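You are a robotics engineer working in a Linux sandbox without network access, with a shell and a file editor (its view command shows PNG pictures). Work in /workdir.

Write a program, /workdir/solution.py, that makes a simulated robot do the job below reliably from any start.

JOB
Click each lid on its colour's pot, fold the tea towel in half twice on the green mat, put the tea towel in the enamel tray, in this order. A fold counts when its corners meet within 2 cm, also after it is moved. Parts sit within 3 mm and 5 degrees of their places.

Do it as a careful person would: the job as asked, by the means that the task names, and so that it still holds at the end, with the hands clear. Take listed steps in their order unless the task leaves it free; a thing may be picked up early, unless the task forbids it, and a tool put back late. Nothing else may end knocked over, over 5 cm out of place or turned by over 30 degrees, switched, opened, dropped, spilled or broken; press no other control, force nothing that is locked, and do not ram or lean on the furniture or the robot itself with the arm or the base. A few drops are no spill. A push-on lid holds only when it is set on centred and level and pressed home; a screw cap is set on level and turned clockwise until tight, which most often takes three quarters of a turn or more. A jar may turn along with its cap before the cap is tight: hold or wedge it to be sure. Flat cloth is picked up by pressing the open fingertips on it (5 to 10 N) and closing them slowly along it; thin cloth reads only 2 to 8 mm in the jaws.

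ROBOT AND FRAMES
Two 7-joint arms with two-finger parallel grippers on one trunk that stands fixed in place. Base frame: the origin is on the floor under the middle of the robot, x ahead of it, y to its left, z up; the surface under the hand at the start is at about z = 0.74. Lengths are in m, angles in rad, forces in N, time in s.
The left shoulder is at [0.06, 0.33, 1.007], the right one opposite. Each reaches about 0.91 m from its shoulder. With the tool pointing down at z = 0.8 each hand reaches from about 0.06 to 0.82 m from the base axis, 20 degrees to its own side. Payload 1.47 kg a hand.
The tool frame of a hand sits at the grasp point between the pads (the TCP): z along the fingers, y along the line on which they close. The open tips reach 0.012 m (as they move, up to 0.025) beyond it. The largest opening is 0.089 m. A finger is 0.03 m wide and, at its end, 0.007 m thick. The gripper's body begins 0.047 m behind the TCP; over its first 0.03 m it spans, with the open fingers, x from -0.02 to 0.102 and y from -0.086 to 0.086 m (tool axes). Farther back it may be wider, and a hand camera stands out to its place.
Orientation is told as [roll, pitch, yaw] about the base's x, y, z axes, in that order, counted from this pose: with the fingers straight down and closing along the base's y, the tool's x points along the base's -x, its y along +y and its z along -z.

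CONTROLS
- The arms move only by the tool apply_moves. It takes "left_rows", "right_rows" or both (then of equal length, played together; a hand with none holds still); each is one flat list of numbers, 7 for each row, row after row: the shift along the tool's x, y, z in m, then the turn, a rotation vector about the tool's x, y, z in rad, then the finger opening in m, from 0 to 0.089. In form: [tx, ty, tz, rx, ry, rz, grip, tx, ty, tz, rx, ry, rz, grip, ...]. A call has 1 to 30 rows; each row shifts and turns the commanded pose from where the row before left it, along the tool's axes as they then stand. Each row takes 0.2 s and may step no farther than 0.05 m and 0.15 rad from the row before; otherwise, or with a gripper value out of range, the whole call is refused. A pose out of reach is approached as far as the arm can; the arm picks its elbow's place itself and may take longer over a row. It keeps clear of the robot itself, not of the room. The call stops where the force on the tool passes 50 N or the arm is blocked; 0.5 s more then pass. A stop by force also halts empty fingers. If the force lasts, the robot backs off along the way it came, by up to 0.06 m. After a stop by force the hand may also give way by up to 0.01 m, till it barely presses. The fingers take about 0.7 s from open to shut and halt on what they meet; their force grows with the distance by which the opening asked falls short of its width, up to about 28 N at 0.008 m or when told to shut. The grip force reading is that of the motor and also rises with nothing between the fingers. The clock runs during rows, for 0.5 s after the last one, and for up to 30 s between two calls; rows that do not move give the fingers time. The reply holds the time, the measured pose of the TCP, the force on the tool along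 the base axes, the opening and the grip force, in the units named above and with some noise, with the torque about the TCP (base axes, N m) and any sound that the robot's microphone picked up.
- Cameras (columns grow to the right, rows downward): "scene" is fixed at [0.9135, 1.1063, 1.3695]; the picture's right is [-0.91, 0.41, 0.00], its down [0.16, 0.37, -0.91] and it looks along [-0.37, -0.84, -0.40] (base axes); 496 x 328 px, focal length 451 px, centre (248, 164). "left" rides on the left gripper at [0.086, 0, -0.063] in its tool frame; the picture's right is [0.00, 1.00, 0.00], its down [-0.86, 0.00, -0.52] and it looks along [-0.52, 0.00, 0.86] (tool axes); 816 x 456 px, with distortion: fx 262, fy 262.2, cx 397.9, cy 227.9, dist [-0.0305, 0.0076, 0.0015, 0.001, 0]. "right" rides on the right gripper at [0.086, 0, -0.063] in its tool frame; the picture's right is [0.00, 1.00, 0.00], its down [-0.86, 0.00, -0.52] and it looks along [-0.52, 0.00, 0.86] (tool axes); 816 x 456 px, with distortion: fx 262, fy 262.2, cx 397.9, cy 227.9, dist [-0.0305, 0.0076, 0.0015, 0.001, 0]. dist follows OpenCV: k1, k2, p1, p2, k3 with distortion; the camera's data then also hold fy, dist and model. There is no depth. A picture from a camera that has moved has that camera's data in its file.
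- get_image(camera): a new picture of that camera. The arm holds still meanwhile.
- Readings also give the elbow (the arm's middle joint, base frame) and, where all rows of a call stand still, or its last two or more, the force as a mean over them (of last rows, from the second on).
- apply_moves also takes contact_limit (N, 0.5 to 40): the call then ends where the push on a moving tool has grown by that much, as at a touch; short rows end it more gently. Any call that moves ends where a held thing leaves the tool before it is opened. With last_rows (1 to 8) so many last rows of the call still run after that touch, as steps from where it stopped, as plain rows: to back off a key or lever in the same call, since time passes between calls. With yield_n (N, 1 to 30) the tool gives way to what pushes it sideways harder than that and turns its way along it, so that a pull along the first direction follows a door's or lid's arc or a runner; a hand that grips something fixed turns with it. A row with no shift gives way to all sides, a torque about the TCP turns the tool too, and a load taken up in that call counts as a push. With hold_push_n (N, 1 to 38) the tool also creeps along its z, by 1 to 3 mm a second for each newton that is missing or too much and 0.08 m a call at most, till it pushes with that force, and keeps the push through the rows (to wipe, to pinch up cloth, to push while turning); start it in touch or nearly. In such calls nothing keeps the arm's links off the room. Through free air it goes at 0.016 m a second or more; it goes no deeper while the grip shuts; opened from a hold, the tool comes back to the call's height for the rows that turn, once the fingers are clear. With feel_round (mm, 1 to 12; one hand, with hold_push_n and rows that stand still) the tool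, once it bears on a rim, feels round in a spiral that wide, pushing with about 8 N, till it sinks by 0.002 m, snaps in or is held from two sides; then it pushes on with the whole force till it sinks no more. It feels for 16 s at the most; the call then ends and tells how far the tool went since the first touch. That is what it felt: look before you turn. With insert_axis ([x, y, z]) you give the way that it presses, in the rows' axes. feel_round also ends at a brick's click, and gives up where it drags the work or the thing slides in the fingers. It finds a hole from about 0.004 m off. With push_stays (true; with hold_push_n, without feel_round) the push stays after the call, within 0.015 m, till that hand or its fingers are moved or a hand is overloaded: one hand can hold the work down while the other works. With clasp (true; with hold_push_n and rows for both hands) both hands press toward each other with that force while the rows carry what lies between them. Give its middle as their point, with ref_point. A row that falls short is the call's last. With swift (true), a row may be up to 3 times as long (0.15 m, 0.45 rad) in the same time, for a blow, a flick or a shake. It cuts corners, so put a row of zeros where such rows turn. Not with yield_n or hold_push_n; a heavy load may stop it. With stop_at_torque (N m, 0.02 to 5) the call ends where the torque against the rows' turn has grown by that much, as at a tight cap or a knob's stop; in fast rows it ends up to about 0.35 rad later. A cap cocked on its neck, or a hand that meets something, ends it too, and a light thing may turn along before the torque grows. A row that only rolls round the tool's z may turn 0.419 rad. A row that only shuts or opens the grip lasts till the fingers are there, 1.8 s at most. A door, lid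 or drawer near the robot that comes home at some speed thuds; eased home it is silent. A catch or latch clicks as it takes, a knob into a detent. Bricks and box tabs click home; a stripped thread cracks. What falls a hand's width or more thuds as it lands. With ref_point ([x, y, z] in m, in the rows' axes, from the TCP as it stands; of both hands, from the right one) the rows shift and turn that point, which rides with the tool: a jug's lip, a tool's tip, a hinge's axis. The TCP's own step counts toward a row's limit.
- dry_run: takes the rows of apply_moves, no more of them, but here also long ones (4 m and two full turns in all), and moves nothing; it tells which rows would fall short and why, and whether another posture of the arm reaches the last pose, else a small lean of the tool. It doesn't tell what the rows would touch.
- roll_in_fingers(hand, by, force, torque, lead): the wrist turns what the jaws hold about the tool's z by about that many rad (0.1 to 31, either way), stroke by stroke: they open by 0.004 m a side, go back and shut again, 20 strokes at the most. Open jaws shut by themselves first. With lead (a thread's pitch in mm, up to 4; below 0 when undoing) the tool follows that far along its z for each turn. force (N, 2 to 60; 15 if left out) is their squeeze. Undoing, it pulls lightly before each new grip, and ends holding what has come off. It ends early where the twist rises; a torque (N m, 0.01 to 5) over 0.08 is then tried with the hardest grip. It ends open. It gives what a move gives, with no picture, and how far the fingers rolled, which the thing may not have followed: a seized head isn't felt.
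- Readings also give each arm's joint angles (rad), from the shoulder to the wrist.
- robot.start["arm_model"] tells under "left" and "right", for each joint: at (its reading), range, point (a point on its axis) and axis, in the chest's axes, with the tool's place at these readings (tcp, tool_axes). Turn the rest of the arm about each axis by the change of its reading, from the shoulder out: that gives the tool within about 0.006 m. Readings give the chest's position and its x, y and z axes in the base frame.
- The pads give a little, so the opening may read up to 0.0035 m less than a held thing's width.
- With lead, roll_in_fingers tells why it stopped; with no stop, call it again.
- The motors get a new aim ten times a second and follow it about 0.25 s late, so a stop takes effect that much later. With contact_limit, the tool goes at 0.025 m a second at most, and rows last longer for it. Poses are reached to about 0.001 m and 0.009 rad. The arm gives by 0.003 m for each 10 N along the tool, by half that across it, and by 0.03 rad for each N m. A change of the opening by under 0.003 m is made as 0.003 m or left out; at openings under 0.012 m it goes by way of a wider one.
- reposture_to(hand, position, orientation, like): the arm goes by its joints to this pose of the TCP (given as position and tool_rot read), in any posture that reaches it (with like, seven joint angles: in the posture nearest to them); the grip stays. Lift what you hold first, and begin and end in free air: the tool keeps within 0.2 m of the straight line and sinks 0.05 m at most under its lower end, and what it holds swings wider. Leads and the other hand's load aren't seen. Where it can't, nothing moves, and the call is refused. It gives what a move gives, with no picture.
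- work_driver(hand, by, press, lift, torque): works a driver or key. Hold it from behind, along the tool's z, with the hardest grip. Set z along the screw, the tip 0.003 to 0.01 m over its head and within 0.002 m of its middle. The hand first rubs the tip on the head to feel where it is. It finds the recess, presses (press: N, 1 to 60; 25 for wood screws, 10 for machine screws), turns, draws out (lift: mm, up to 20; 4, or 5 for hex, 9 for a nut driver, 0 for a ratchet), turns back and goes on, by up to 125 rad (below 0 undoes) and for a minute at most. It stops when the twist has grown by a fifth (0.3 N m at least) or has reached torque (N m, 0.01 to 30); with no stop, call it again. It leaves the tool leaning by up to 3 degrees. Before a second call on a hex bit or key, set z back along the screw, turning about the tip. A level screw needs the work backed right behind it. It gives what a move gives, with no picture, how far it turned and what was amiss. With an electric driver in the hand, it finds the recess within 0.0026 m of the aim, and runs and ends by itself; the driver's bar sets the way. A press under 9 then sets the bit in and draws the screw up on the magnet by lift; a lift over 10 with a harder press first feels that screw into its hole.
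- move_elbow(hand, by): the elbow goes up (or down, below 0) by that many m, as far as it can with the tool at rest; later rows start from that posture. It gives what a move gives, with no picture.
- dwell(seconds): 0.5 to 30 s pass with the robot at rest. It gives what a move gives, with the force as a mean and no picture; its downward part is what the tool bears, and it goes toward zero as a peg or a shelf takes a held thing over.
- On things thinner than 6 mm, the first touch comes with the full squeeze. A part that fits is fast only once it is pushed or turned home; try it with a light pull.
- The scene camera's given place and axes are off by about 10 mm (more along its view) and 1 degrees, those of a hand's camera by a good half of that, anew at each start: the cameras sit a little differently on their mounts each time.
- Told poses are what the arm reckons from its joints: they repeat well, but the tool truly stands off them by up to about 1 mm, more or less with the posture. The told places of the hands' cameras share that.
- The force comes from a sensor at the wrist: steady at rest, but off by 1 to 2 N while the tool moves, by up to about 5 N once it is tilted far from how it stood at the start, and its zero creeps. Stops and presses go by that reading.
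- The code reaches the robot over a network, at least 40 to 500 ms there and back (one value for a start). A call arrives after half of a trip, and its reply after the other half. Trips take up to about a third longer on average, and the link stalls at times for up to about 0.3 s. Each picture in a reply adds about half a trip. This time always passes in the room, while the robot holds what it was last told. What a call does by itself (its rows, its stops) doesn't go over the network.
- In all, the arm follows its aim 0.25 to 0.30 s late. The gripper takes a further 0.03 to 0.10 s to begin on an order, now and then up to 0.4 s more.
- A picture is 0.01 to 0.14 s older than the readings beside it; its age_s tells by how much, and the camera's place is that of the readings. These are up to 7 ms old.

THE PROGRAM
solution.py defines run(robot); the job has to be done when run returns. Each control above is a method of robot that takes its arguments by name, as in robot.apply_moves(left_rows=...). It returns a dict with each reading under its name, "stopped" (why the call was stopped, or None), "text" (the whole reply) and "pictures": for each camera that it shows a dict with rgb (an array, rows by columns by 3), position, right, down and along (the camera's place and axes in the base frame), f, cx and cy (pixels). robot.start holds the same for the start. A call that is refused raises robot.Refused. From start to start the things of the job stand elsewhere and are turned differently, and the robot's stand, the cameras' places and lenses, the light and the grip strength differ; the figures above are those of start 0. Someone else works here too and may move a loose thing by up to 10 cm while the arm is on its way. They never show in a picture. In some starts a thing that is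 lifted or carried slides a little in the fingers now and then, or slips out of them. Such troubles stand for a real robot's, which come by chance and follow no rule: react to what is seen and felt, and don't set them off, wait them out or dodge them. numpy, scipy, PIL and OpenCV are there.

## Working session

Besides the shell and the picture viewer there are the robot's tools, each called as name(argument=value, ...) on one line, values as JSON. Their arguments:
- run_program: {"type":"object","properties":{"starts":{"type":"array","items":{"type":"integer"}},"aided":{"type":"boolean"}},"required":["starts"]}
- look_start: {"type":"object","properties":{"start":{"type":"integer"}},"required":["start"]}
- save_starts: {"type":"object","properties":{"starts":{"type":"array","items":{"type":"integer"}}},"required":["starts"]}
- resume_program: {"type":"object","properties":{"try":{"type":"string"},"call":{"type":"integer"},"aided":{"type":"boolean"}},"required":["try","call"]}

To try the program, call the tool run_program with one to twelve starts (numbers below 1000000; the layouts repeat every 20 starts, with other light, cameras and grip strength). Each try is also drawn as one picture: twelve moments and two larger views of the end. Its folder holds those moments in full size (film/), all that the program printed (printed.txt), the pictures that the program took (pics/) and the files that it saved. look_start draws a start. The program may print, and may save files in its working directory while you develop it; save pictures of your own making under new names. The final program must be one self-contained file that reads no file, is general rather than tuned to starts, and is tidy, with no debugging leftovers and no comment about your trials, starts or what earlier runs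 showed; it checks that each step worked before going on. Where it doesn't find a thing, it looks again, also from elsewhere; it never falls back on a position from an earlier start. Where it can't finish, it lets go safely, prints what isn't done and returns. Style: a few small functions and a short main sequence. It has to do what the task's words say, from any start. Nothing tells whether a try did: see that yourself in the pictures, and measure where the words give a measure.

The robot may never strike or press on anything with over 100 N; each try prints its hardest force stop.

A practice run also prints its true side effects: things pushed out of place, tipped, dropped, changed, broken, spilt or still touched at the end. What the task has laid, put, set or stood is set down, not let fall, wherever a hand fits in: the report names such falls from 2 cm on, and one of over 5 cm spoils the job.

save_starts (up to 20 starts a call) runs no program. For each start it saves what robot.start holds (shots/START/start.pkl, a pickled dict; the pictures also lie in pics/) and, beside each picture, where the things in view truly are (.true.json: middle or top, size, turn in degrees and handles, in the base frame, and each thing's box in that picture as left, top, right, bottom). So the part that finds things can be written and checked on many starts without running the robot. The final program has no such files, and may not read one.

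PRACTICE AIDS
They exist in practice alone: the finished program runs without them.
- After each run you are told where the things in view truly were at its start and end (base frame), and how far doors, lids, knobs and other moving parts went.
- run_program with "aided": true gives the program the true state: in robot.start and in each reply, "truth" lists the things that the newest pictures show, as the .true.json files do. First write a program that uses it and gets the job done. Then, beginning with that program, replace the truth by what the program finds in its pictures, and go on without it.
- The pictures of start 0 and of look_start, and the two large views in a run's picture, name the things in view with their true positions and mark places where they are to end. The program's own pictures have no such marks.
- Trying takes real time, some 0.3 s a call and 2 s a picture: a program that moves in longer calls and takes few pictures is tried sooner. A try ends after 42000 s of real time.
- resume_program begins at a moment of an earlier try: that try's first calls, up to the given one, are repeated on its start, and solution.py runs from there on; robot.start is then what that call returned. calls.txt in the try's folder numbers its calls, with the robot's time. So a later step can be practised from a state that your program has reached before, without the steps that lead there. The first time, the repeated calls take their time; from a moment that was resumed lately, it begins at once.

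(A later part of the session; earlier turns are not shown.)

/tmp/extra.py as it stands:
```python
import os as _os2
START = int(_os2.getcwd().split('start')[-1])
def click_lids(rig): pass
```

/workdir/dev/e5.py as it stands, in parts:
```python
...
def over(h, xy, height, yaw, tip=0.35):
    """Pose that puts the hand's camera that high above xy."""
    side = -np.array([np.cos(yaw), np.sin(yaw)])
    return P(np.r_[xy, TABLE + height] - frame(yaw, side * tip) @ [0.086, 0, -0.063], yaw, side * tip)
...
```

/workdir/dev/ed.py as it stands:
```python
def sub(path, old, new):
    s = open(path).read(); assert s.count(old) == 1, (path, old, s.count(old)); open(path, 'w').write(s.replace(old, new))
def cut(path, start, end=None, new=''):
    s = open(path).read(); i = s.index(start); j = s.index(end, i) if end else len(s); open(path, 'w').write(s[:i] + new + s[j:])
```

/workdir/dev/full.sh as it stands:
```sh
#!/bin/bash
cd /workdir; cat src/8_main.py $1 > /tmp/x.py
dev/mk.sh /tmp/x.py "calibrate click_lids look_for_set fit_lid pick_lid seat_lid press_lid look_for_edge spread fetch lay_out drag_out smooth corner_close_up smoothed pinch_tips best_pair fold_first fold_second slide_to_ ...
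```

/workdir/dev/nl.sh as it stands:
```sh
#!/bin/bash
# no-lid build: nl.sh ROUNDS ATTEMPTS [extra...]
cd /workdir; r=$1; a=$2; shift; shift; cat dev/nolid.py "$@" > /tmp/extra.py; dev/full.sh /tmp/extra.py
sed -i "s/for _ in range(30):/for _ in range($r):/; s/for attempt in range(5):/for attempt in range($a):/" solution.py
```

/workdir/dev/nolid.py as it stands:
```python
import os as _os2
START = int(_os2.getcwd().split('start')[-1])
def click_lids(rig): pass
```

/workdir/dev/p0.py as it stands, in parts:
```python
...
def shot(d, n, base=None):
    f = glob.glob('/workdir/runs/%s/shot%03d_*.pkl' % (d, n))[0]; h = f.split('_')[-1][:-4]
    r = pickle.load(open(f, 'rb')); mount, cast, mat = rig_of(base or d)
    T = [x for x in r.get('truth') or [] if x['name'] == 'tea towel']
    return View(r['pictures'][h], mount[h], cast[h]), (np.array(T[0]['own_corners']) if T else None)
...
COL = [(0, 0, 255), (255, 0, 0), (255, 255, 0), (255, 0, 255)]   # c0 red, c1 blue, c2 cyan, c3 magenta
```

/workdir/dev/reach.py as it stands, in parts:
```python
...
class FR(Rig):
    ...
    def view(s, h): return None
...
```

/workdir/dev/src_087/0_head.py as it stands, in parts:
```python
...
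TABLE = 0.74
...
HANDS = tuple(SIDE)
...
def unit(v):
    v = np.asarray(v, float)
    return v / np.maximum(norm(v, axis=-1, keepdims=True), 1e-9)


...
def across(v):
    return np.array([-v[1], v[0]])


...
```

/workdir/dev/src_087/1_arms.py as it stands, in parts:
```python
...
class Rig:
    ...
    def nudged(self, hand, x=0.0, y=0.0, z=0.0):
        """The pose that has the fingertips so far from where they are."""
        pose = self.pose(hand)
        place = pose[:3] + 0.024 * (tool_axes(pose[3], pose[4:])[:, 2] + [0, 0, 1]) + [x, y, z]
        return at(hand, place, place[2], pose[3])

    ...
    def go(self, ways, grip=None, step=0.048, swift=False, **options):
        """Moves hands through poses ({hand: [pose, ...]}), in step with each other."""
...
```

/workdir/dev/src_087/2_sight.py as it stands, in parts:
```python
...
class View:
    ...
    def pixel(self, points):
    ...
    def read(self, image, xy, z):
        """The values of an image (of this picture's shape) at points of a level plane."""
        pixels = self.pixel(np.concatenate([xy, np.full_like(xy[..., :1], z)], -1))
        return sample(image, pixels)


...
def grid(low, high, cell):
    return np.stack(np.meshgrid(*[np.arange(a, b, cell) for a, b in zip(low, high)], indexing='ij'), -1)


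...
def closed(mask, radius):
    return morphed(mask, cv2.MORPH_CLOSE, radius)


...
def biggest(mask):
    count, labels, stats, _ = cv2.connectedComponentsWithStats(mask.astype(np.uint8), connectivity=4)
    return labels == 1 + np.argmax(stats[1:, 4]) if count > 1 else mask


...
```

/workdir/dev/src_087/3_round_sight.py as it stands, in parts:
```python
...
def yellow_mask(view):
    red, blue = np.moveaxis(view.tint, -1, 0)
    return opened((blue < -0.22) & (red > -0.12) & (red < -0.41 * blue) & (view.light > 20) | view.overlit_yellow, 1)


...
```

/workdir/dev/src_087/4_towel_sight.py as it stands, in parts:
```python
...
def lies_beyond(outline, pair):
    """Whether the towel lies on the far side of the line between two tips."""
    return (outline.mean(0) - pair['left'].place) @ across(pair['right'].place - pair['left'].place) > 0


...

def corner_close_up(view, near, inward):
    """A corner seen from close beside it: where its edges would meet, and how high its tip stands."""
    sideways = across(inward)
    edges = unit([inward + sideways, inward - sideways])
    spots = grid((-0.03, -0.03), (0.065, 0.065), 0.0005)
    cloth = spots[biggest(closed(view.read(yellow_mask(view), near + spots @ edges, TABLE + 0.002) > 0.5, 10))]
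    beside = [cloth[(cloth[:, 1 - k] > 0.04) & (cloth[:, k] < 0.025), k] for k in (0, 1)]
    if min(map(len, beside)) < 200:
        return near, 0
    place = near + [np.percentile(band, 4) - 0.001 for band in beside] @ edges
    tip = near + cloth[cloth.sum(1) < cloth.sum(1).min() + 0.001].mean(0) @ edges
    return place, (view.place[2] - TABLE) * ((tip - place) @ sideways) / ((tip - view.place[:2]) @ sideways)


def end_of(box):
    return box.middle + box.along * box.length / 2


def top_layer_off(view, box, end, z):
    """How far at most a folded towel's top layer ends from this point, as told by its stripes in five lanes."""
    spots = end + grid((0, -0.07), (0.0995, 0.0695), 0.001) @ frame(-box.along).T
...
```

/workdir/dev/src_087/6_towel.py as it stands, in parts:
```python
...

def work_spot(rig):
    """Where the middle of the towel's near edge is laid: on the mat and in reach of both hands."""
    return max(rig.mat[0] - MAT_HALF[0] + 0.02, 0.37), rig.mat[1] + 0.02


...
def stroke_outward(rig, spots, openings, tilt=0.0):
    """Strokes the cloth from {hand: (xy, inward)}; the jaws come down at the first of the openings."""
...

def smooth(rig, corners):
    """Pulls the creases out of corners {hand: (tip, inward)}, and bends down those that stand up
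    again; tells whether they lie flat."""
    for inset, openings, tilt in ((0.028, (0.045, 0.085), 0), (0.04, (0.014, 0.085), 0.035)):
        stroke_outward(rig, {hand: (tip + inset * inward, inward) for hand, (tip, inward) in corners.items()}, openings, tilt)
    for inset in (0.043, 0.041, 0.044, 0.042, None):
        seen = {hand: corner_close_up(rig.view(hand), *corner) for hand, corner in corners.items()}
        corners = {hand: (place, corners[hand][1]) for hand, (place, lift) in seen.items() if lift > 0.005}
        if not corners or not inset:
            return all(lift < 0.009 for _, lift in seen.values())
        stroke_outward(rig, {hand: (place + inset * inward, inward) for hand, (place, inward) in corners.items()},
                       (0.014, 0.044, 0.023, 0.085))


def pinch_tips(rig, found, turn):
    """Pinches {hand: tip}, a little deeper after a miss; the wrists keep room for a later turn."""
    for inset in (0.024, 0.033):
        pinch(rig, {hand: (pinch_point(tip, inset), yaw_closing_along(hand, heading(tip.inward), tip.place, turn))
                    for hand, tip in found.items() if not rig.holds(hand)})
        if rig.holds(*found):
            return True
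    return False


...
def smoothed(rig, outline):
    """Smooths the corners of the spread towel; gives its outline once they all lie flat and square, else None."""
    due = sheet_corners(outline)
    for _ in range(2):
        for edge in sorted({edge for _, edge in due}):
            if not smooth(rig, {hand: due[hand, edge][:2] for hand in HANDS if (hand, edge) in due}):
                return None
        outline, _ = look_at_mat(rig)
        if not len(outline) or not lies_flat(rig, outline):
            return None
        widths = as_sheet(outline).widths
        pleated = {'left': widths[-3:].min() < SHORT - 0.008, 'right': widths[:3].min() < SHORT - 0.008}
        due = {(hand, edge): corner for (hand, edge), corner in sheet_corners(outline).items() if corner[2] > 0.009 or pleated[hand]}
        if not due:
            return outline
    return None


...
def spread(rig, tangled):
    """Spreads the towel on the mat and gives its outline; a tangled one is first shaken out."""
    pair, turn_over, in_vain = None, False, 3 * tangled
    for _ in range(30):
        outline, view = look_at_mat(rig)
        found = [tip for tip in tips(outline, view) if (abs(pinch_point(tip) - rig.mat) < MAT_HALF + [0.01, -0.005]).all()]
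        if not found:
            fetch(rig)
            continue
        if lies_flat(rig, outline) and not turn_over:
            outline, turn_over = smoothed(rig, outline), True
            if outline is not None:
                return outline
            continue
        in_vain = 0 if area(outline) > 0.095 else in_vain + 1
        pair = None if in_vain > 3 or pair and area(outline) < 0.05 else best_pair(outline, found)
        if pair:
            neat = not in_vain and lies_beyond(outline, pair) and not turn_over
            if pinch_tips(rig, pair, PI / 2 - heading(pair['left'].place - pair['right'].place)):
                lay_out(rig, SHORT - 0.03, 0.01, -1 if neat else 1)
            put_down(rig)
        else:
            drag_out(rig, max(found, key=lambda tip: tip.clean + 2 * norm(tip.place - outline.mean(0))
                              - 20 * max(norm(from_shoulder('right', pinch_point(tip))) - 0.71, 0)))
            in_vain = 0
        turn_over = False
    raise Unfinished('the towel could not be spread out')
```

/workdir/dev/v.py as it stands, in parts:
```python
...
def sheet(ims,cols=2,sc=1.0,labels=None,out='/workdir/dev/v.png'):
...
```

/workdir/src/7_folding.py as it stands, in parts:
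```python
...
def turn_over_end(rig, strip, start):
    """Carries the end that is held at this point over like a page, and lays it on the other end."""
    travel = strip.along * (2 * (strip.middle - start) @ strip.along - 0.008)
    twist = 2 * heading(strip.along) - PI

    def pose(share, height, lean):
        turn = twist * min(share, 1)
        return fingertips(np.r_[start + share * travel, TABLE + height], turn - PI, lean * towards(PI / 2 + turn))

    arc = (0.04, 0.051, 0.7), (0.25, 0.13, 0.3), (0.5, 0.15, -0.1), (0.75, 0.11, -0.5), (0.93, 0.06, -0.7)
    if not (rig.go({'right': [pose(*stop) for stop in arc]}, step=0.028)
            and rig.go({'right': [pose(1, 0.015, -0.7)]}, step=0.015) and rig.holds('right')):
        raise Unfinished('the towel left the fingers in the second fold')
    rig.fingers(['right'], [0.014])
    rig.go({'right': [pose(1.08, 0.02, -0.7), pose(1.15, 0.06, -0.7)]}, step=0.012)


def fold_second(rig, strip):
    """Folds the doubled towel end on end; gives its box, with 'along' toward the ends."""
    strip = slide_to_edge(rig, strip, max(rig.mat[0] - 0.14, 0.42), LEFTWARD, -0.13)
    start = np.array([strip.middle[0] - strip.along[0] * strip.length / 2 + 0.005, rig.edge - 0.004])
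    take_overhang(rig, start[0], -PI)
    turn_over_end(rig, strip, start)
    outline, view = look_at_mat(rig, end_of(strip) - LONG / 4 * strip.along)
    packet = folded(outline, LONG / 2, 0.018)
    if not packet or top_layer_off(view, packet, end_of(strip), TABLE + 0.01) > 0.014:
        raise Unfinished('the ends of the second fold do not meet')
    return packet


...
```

```bash
cd /workdir; cat dev/lift.py; python3 dev/lift.py runs/083_* runs/087_* ; grep -n "smooth\|corner_close\|shot" runs/087_start211/log.txt | tail -42 | cut -c1-260
```

```text
import sys,re,numpy as np
rows=[]
for d in sys.argv[1:]:
    L=open(d+'/log.txt').read().split('\n'); s=''
    for i,l in enumerate(L):
        if l.startswith('> smoothed'): s+='\n   '
        if l.startswith('> smooth '): s+=' ['
        if l.startswith('< smooth '): s+=']'
        if l.startswith('< corner_close_up'):
            p,h=eval(l[18:]); m=re.search(r'(shot\d+_\w+) (\[\[.*\]\])',L[i-2]); C=np.array(eval(m.group(2))); k=np.argmin(np.linalg.norm(C[:,:2]-p,axis=1))
            z=(C[k,2]-0.74)*1e3; rows.append((h*1e3,z)); s+=' %s%d:%d/%d'%(m.group(1).split('_')[1][0],k,round(h*1e3),round(z))
            if np.linalg.norm(C[k,:2]-p)>0.009: s+='(%d)'%(1e3*np.linalg.norm(C[k,:2]-p))
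    print(d[-12:],s)
083_start180 
    [ l3:4/1 r2:2/1] [ l0:1/9 r1:3/1]
083_start181 
    [ l3:4/1 r2:-21/1(13)] [ l0:0/1 r1:0/1] [ r1:2/1]
083_start182 
    [ l1:1/1 r0:-25/3(21)] [ l2:-1/1 r3:10/1 r3:0/1] [ r0:-13/3(11)]
083_start183 
    [ l0:2/1 r1:0/5] [ l3:13/16 r2:1/3 l3:12/14 l3:8/11 l3:8/11 l3:4/9]
083_start185 
083_start186 
    [ l0:0/1 r1:2/1] [ l3:4/11 r2:12/16 r2:13/14 r2:11/13 r2:9/13 r2:10/13]
    [ l3:3/1 r2:-2/1] [ l0:5/6 r1:6/12 l0:5/6 r1:7/7 r1:5/5]
083_start187 
083_start189 
083_start191 
    [ l2:3/5 r3:1/6] [ l1:10/12 r0:-4/5 l1:9/11 l1:7/8 l1:4/10]
083_start194 
    [ l3:1/2 r2:4/1] [ l0:-14/1 r1:-13/2]
083_start197 
    [ l0:2/1(16) r1:9/9 r1:2/4] [ l3:1/5 r2:2/3]
083_start198 
    [ l3:-18/1(22) r2:-1/1] [ l0:1/5 r1:-3/1] [ l3:-17/1(25)]
087_start200 
    [ l3:5/1 r2:-2/1] [ l0:2/4 r1:-18/1(11)]
087_start201 
    [ l3:-27/3 r2:-42/1] [ l0:1/4 r1:-2/1]
087_start202 
    [ l0:-2/1 r1:-11/1(10)] [ l3:8/12 r2:5/7 l3:7/10 r2:3/6 l3:6/10 l3:8/10 l3:5/10]
087_start203 
    [ l3:6/3 r2:-3/1 l3:5/2 l3:4/2] [ l0:2/1 r1:-11/4(11)]
087_start205 
    [ l3:0/1 r2:1/1] [ l0:-2/3 r1:0/1]
087_start206 
    [ l3:3/1 r2:-1/1] [ l0:4/6 r1:0/1]
087_start207 
    [ l1:4/1 r0:-27/1] [ l2:3/1 r3:-7/4] [ r3:-7/3]
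    [ l2:-7/1 r3:3/3] [ l1:3/10 r0:-1/1]
    [ l1:5/9(37) r0:-31/2] [ l2:2/4 r3:6/12(9) r3:-4/1] [ l1:0/3(21)] [ l2:0/4(52)]
    [ l1:-1/1 r0:-4/1] [ l2:-2/1 r3:-4/1]
087_start209 
    [ l0:-4/1 r1:-4/1] [ l3:-6/13(14) r2:-2/2]
087_start211 
    [ l0:-1/1 r1:-1/1(39)] [ l3:0/3 r2:-1/1] [ r1:0/1(40)] [ r2:0/1]
    [ l3:0/1 r2:0/1(21)] [ l0:9/11 r1:22/21(15) l0:6/10 r1:13/13 l0:5/10 r1:10/10 r1:10/9 r1:10/9]
    [ l0:1/1 r1:-3/1] [ l3:-3/3 r2:5/8 r2:5/7 r2:7/7 r2:7/7 r2:5/6]
    [ l1:2/13 r0:3/8] [ l2:1/1 r3:0/1]
087_start214 
    [ l1:2/2 r0:-1/1] [ l2:-71/1 r3:0/1]
087_start217 
    [ l0:3/6 r1:9/6 r1:9/7 r1:5/5] [ l3:9/11(14) r2:4/7 l3:9/11 l3:14/14 l3:9/9 l3:6/9]
    [ l1:0/1 r0:1/2] [ l2:8/1 r3:4/5 l2:25/1 l2:28/1 l2:29/1 l2:30/1]
    [ l2:-1/2 r3:13/7(10) r3:5/7 r3:-4/1] [ l1:-2/5 r0:4/5]
087_start218 
    [ l1:1/4 r0:-11/4(11)] [ l2:0/1 r3:-1/1(28)] [ r0:-11/4(11)] [ r3:2/1(27)]
    [ l2:1/3 r3:3/1] [ l1:17/21(10) r0:-2/1 l1:13/16 l1:11/15 l1:9/15 l1:11/16]
347:< smooth True
349:  #221 shot046_right [[0.387, 0.099, 0.741], [0.38, -0.336, 0.741], [0.689, -0.345, 0.746], [0.701, 0.086, 0.745]] open 1.00 d [314, 309, 435, 431, 536, 530]
350:< smoothed <(767, 2)>
364:  #231 shot047_right [[0.533, 0.121, 0.744], [0.533, -0.316, 0.748], [0.536, -0.316, 0.755], [0.535, 0.116, 0.748]] open 0.51 d [6, 7, 437, 432, 437, 432]
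375:  #237 shot048_right [[0.501, -0.055, 0.744], [0.494, -0.492, 0.74], [0.498, -0.494, 0.747], [0.502, -0.06, 0.748]] open 0.50 d [6, 8, 437, 434, 439, 432]
390:  #247 shot049_right [[0.5, -0.058, 0.744], [0.492, -0.062, 0.751], [0.5, -0.06, 0.746], [0.502, -0.062, 0.745]] open 0.25 d [4, 9, 11, 3, 2, 11]
403:  #253 shot050_right [[0.483, -0.488, 0.74], [0.478, -0.482, 0.747], [0.48, -0.489, 0.741], [0.479, -0.49, 0.739]] open 0.27 d [4, 9, 10, 2, 3, 11]
406:  #255 shot051_left [[0.483, -0.488, 0.74], [0.478, -0.482, 0.747], [0.48, -0.489, 0.741], [0.479, -0.49, 0.739]] open 0.27 d [4, 9, 10, 2, 3, 11]
432:  #273 shot052_left [[0.53, 0.479, 0.764], [0.523, 0.474, 0.757], [0.524, 0.476, 0.765], [0.524, 0.473, 0.765]] open 0.25 d [8, 8, 11, 3, 6, 8]
442:  #275 shot053_right [[0.53, 0.479, 0.764], [0.523, 0.474, 0.757], [0.524, 0.476, 0.765], [0.524, 0.473, 0.765]] open 0.25 d [8, 8, 11, 3, 6, 8]
445:  #277 shot054_left [[0.53, 0.479, 0.764], [0.523, 0.474, 0.757], [0.524, 0.476, 0.765], [0.524, 0.473, 0.765]] open 0.25 d [8, 8, 11, 3, 6, 8]
455:  #286 shot055_right [[0.377, 0.037, 0.741], [0.484, -0.023, 0.741], [0.395, 0.012, 0.743], [0.39, 0.032, 0.741]] open 0.15 d [13, 95, 122, 20, 30, 108]
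468:  #295 shot056_right [[0.398, -0.293, 0.756], [0.486, -0.309, 0.783], [0.414, -0.322, 0.764], [0.406, -0.366, 0.756]] open 0.15 d [73, 75, 93, 45, 34, 101]
483:  #304 shot057_right [[0.375, -0.281, 0.745], [0.583, -0.056, 0.741], [0.505, -0.049, 0.743], [0.396, -0.362, 0.741]] open 0.35 d [83, 78, 306, 331, 265, 358]
499:  #314 shot058_right [[0.498, -0.265, 0.747], [0.619, 0.129, 0.752], [0.486, 0.066, 0.751], [0.58, -0.336, 0.741]] open 0.54 d [108, 147, 412, 412, 331, 466]
515:  #324 shot059_right [[0.422, -0.328, 0.747], [0.43, 0.088, 0.753], [0.654, 0.103, 0.755], [0.628, -0.307, 0.743]] open 0.80 d [207, 224, 416, 410, 489, 441]
534:  #337 shot060_right [[0.381, -0.303, 0.749], [0.379, 0.102, 0.751], [0.665, 0.119, 0.741], [0.658, -0.305, 0.753]] open 0.97 d [277, 286, 405, 424, 508, 493]
535:> smoothed <(728, 2)>
536:> smooth {left: ([0.3687, 0.1005], [0.7074, -0.7068]), right: ([0.3836, -0.3081], [0.7068, 0.7074])}
545:  #346 shot061_left [[0.356, -0.307, 0.748], [0.362, 0.12, 0.753], [0.664, 0.121, 0.741], [0.658, -0.303, 0.753]] open 0.97 d [302, 302, 427, 424, 527, 516]
546:> corner_close_up [0.3687, 0.1005], [0.7074, -0.7068]
547:< corner_close_up ([0.3542, 0.123], 0.0022)
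548:  #347 shot062_right [[0.356, -0.307, 0.748], [0.362, 0.12, 0.753], [0.664, 0.121, 0.741], [0.658, -0.303, 0.753]] open 0.97 d [302, 302, 427, 424, 527, 516]
549:> corner_close_up [0.3836, -0.3081], [0.7068, 0.7074]
550:< corner_close_up ([0.3546, -0.3091], 0.0032)
551:< smooth True
552:> smooth {left: ([0.6673, 0.1176], [-0.7068, -0.7074]), right: ([0.6608, -0.3096], [-0.7074, 0.7068])}
561:  #356 shot063_left [[0.356, -0.307, 0.748], [0.362, 0.121, 0.754], [0.668, 0.123, 0.741], [0.664, -0.306, 0.741]] open 0.98 d [308, 306, 428, 429, 531, 523]
562:> corner_close_up [0.6673, 0.1176], [-0.7068, -0.7074]
563:< corner_close_up ([0.6698, 0.1246], 0.0013)
564:  #357 shot064_right [[0.356, -0.307, 0.748], [0.362, 0.121, 0.754], [0.668, 0.123, 0.741], [0.664, -0.306, 0.741]] open 0.98 d [308, 306, 428, 429, 531, 523]
565:> corner_close_up [0.6608, -0.3096], [-0.7074, 0.7068]
566:< corner_close_up ([0.6688, -0.3116], -0.0004)
567:< smooth True
569:  #359 shot065_right [[0.356, -0.307, 0.748], [0.362, 0.121, 0.754], [0.668, 0.123, 0.741], [0.664, -0.306, 0.741]] open 0.98 d [308, 306, 428, 429, 531, 523]
570:< smoothed <(747, 2)>
584:  #369 shot066_right [[0.53, -0.32, 0.741], [0.526, 0.114, 0.741], [0.533, 0.117, 0.745], [0.531, -0.314, 0.742]] open 0.50 d [6, 8, 434, 431, 437, 428]
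595:  #375 shot067_right [[0.491, -0.489, 0.727], [0.492, -0.061, 0.741], [0.498, -0.059, 0.745], [0.492, -0.488, 0.734]] open 0.51 d [7, 7, 428, 429, 430, 427]
610:  #385 shot068_right [[0.484, -0.066, 0.776], [0.497, -0.062, 0.741], [0.502, -0.062, 0.744], [0.488, -0.069, 0.751]] open 0.26 d [25, 5, 37, 17, 36, 15]
623:  #391 shot069_right [[0.473, -0.48, 0.774], [0.475, -0.477, 0.725], [0.478, -0.49, 0.731], [0.47, -0.482, 0.746]] open 0.26 d [28, 14, 49, 18, 44, 22]
626:  #393 shot070_left [[0.473, -0.48, 0.774], [0.475, -0.477, 0.725], [0.478, -0.49, 0.731], [0.47, -0.482, 0.746]] open 0.26 d [28, 14, 49, 18, 44, 22]
652:  #411 shot071_left [[0.523, 0.471, 0.754], [0.537, 0.462, 0.772], [0.526, 0.466, 0.763], [0.537, 0.458, 0.756]] open 0.26 d [19, 14, 24, 15, 10, 16]
```

```bash
cd /workdir; cat dev/v.py; cat > /tmp/a.py <<'E'
exec(open('/workdir/dev/p0.py').read())
ims=[];labs=[]
for d,n in (('087_start211',61),('087_start211',62),('087_start211',68),('087_start211',71)):
    v,C=shot(d,n); im=v.rgb[:,:,::-1].copy()
    for p,k in zip(C,COL):
        q=v.pixel(p); cv2.circle(im,(int(q[0]),int(q[1])),2,k,-1)
    ims.append(im); labs.append(str(n)); print(v.place)
sheet(ims,2,1.0,labs)
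E
python3 /tmp/a.py
```

```text
import sys, pickle, cv2, numpy as np
def load(f):
    if f.endswith('.pkl'):
        r=pickle.load(open(f,'rb')); return np.ascontiguousarray(list(r['pictures'].values())[0]['rgb'][:,:,::-1])
    return cv2.imread(f)
def sheet(ims,cols=2,sc=1.0,labels=None,out='/workdir/dev/v.png'):
    h=max(i.shape[0] for i in ims); w=max(i.shape[1] for i in ims); o=[]
    for k,i in enumerate(ims):
        c=np.zeros((h,w,3),np.uint8); c[:i.shape[0],:i.shape[1]]=i
        c=cv2.resize(c,None,fx=sc,fy=sc,interpolation=cv2.INTER_AREA if sc<1 else cv2.INTER_CUBIC)
        if labels: cv2.putText(c,labels[k],(4,14),0,0.45,(0,0,255),1,cv2.LINE_AA)
        o.append(c)
    while len(o)%cols: o.append(np.zeros_like(o[0]))
    cv2.imwrite(out,np.vstack([np.hstack(o[i:i+cols]) for i in range(0,len(o),cols)]))
if __name__=='__main__':
    fs=sys.argv[3:]
    sheet([load(f) for f in fs],int(sys.argv[1]),float(sys.argv[2]),[f.replace('runs/','').replace('.pkl','').replace('.png','') for f in fs])
[ 0.44  0.16  0.86]
[ 0.45 -0.37  0.87]
[ 0.4  -0.17  1.05]
[ 0.55  0.36  1.08]
```

View /workdir/dev/v.png

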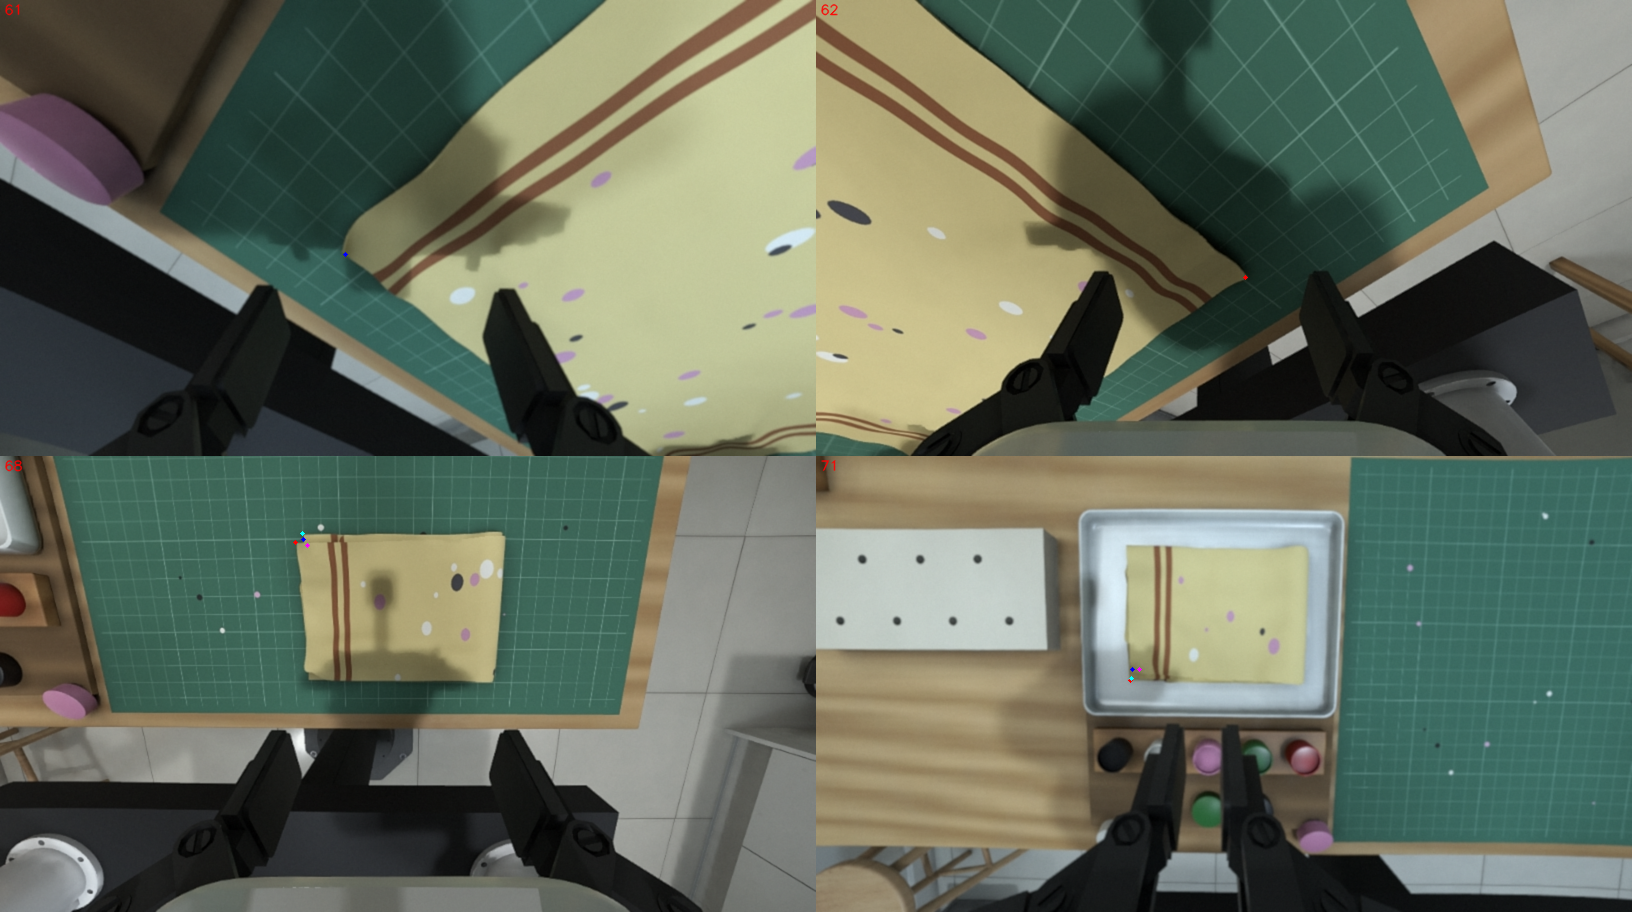

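```bash
cd /workdir; cat > /tmp/e.py <<'E'
import sys; sys.path.insert(0,'/workdir/dev')
from ed import sub, cut
f='src/4_towel_sight.py'
cut(f,'def corner_close_up','def end_of','''def corner_close_up(view, near, inward):
    """A corner seen from close by: where its edges would meet, and the point of the table that its tip hides."""
    edges = unit([inward + across(inward), inward - across(inward)])
    spots = grid((-0.03, -0.03), (0.065, 0.065), 0.0005)
    cloth = spots[biggest(closed(view.read(yellow_mask(view), near + spots @ edges, TABLE + 0.002) > 0.5, 10))]
    beside = [cloth[(cloth[:, 1 - k] > 0.04) & (cloth[:, k] < 0.025), k] for k in (0, 1)]
    if min(map(len, beside)) < 200:
        return near, near
    return (near + [np.percentile(band, 4) - 0.001 for band in beside] @ edges,
            near + cloth[cloth.sum(1) < cloth.sum(1).min() + 0.001].mean(0) @ edges)


def corner_lift(views, near, inward):
    """A corner's place and how high its tip stands, from a view from beside it and one from farther inward."""
    (place, first), (_, second) = [corner_close_up(view, near, inward) for view in views]
    slopes = [(tip - view.place[:2]) / (view.place[2] - TABLE) for view, tip in zip(views, (first, second))]
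    return place, (second - first) @ inward / ((slopes[1] - slopes[0]) @ inward)


''')
f='src/6_towel.py'
cut(f,'def smooth(','def pinch_tips','''def look_at_corners(rig, corners):
    """The place and the lift of each of the corners {hand: (tip, inward)} that the hands stand over."""
    beside = {hand: rig.view(hand) for hand in corners}
    rig.go({hand: [rig.nudged(hand, *(0.09 * inward))] for hand, (_, inward) in corners.items()})
    return {hand: corner_lift([beside[hand], rig.view(hand)], *corner) for hand, corner in corners.items()}


def smooth(rig, corners, limit):
    """Pulls the creases out of corners {hand: (tip, inward)}, and bends down those that stand up
    again; tells whether their lift is within the limit."""
    for inset, openings, tilt in ((0.028, (0.045, 0.085), 0), (0.04, (0.014, 0.085), 0.035)):
        stroke_outward(rig, {hand: (tip + inset * inward, inward) for hand, (tip, inward) in corners.items()}, openings, tilt)
    for inset in (0.043, 0.041, 0.044, 0.042, None):
        seen = look_at_corners(rig, corners)
        corners = {hand: (place, corners[hand][1]) for hand, (place, lift) in seen.items() if lift > 0.6 * limit}
        if not corners or not inset:
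            return all(lift < limit for _, lift in seen.values())
        stroke_outward(rig, {hand: (place + inset * inward, inward) for hand, (place, inward) in corners.items()},
                       (0.014, 0.044, 0.023, 0.085))


''')
sub(f,"if not smooth(rig, {hand: due[hand, edge][:2] for hand in HANDS if (hand, edge) in due}):","if not smooth(rig, {hand: due[hand, edge][:2] for hand in HANDS if (hand, edge) in due}, LIFT_LIMIT[edge]):")
sub(f,"def work_spot(rig):","LIFT_LIMIT = {-1: 0.0065, 1: 0.013}     # for corners of the near edge, which end on top, and of the far edge\n\n\ndef work_spot(rig):")
sub(f,"neat = not in_vain and lies_beyond(outline, pair) and not turn_over","neat = not in_vain and lies_beyond(outline, pair) and not turn_over and rig.free_edge < 0")
sub(f,"for _ in range(30):","for _ in range(50):")
f='src/7_folding.py'
sub(f,"@ strip.along - 0.008)","@ strip.along - 0.005)")
sub(f,"TABLE + 0.01) > 0.014:","TABLE + 0.01) > 0.015:")
E
python3 /tmp/e.py; sed -i 's/range(30)/range(50)/' dev/nl.sh; sed -i 's/corner_close_up/corner_lift/' dev/full.sh; sed -n 1,12p src/6_towel.py; cat dev/ed.py
```

```text
# ---------------------------------------------------------------- handling the towel

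LIFT_LIMIT = {-1: 0.0065, 1: 0.013}     # for corners of the near edge, which end on top, and of the far edge


def work_spot(rig):
    """Where the middle of the towel's near edge is laid: on the mat and in reach of both hands."""
    return max(rig.mat[0] - MAT_HALF[0] + 0.02, 0.37), rig.mat[1] + 0.02


def look_at_mat(rig, spot=None):
    """Lifts both hands clear and looks at the whole mat, or closely at a spot; gives the towel's outline and the view."""
def sub(path, old, new):
    s = open(path).read(); assert s.count(old) == 1, (path, old, s.count(old)); open(path, 'w').write(s.replace(old, new))
def cut(path, start, end=None, new=''):
    s = open(path).read(); i = s.index(start); j = s.index(end, i) if end else len(s); open(path, 'w').write(s[:i] + new + s[j:])
```

```bash
cd /workdir; dev/nl.sh 20 2; grep -n "range(20)\|range(2):" solution.py
```

```text
984:    for _ in range(2):
1016:    for _ in range(20):
1235:    for attempt in range(2):
```

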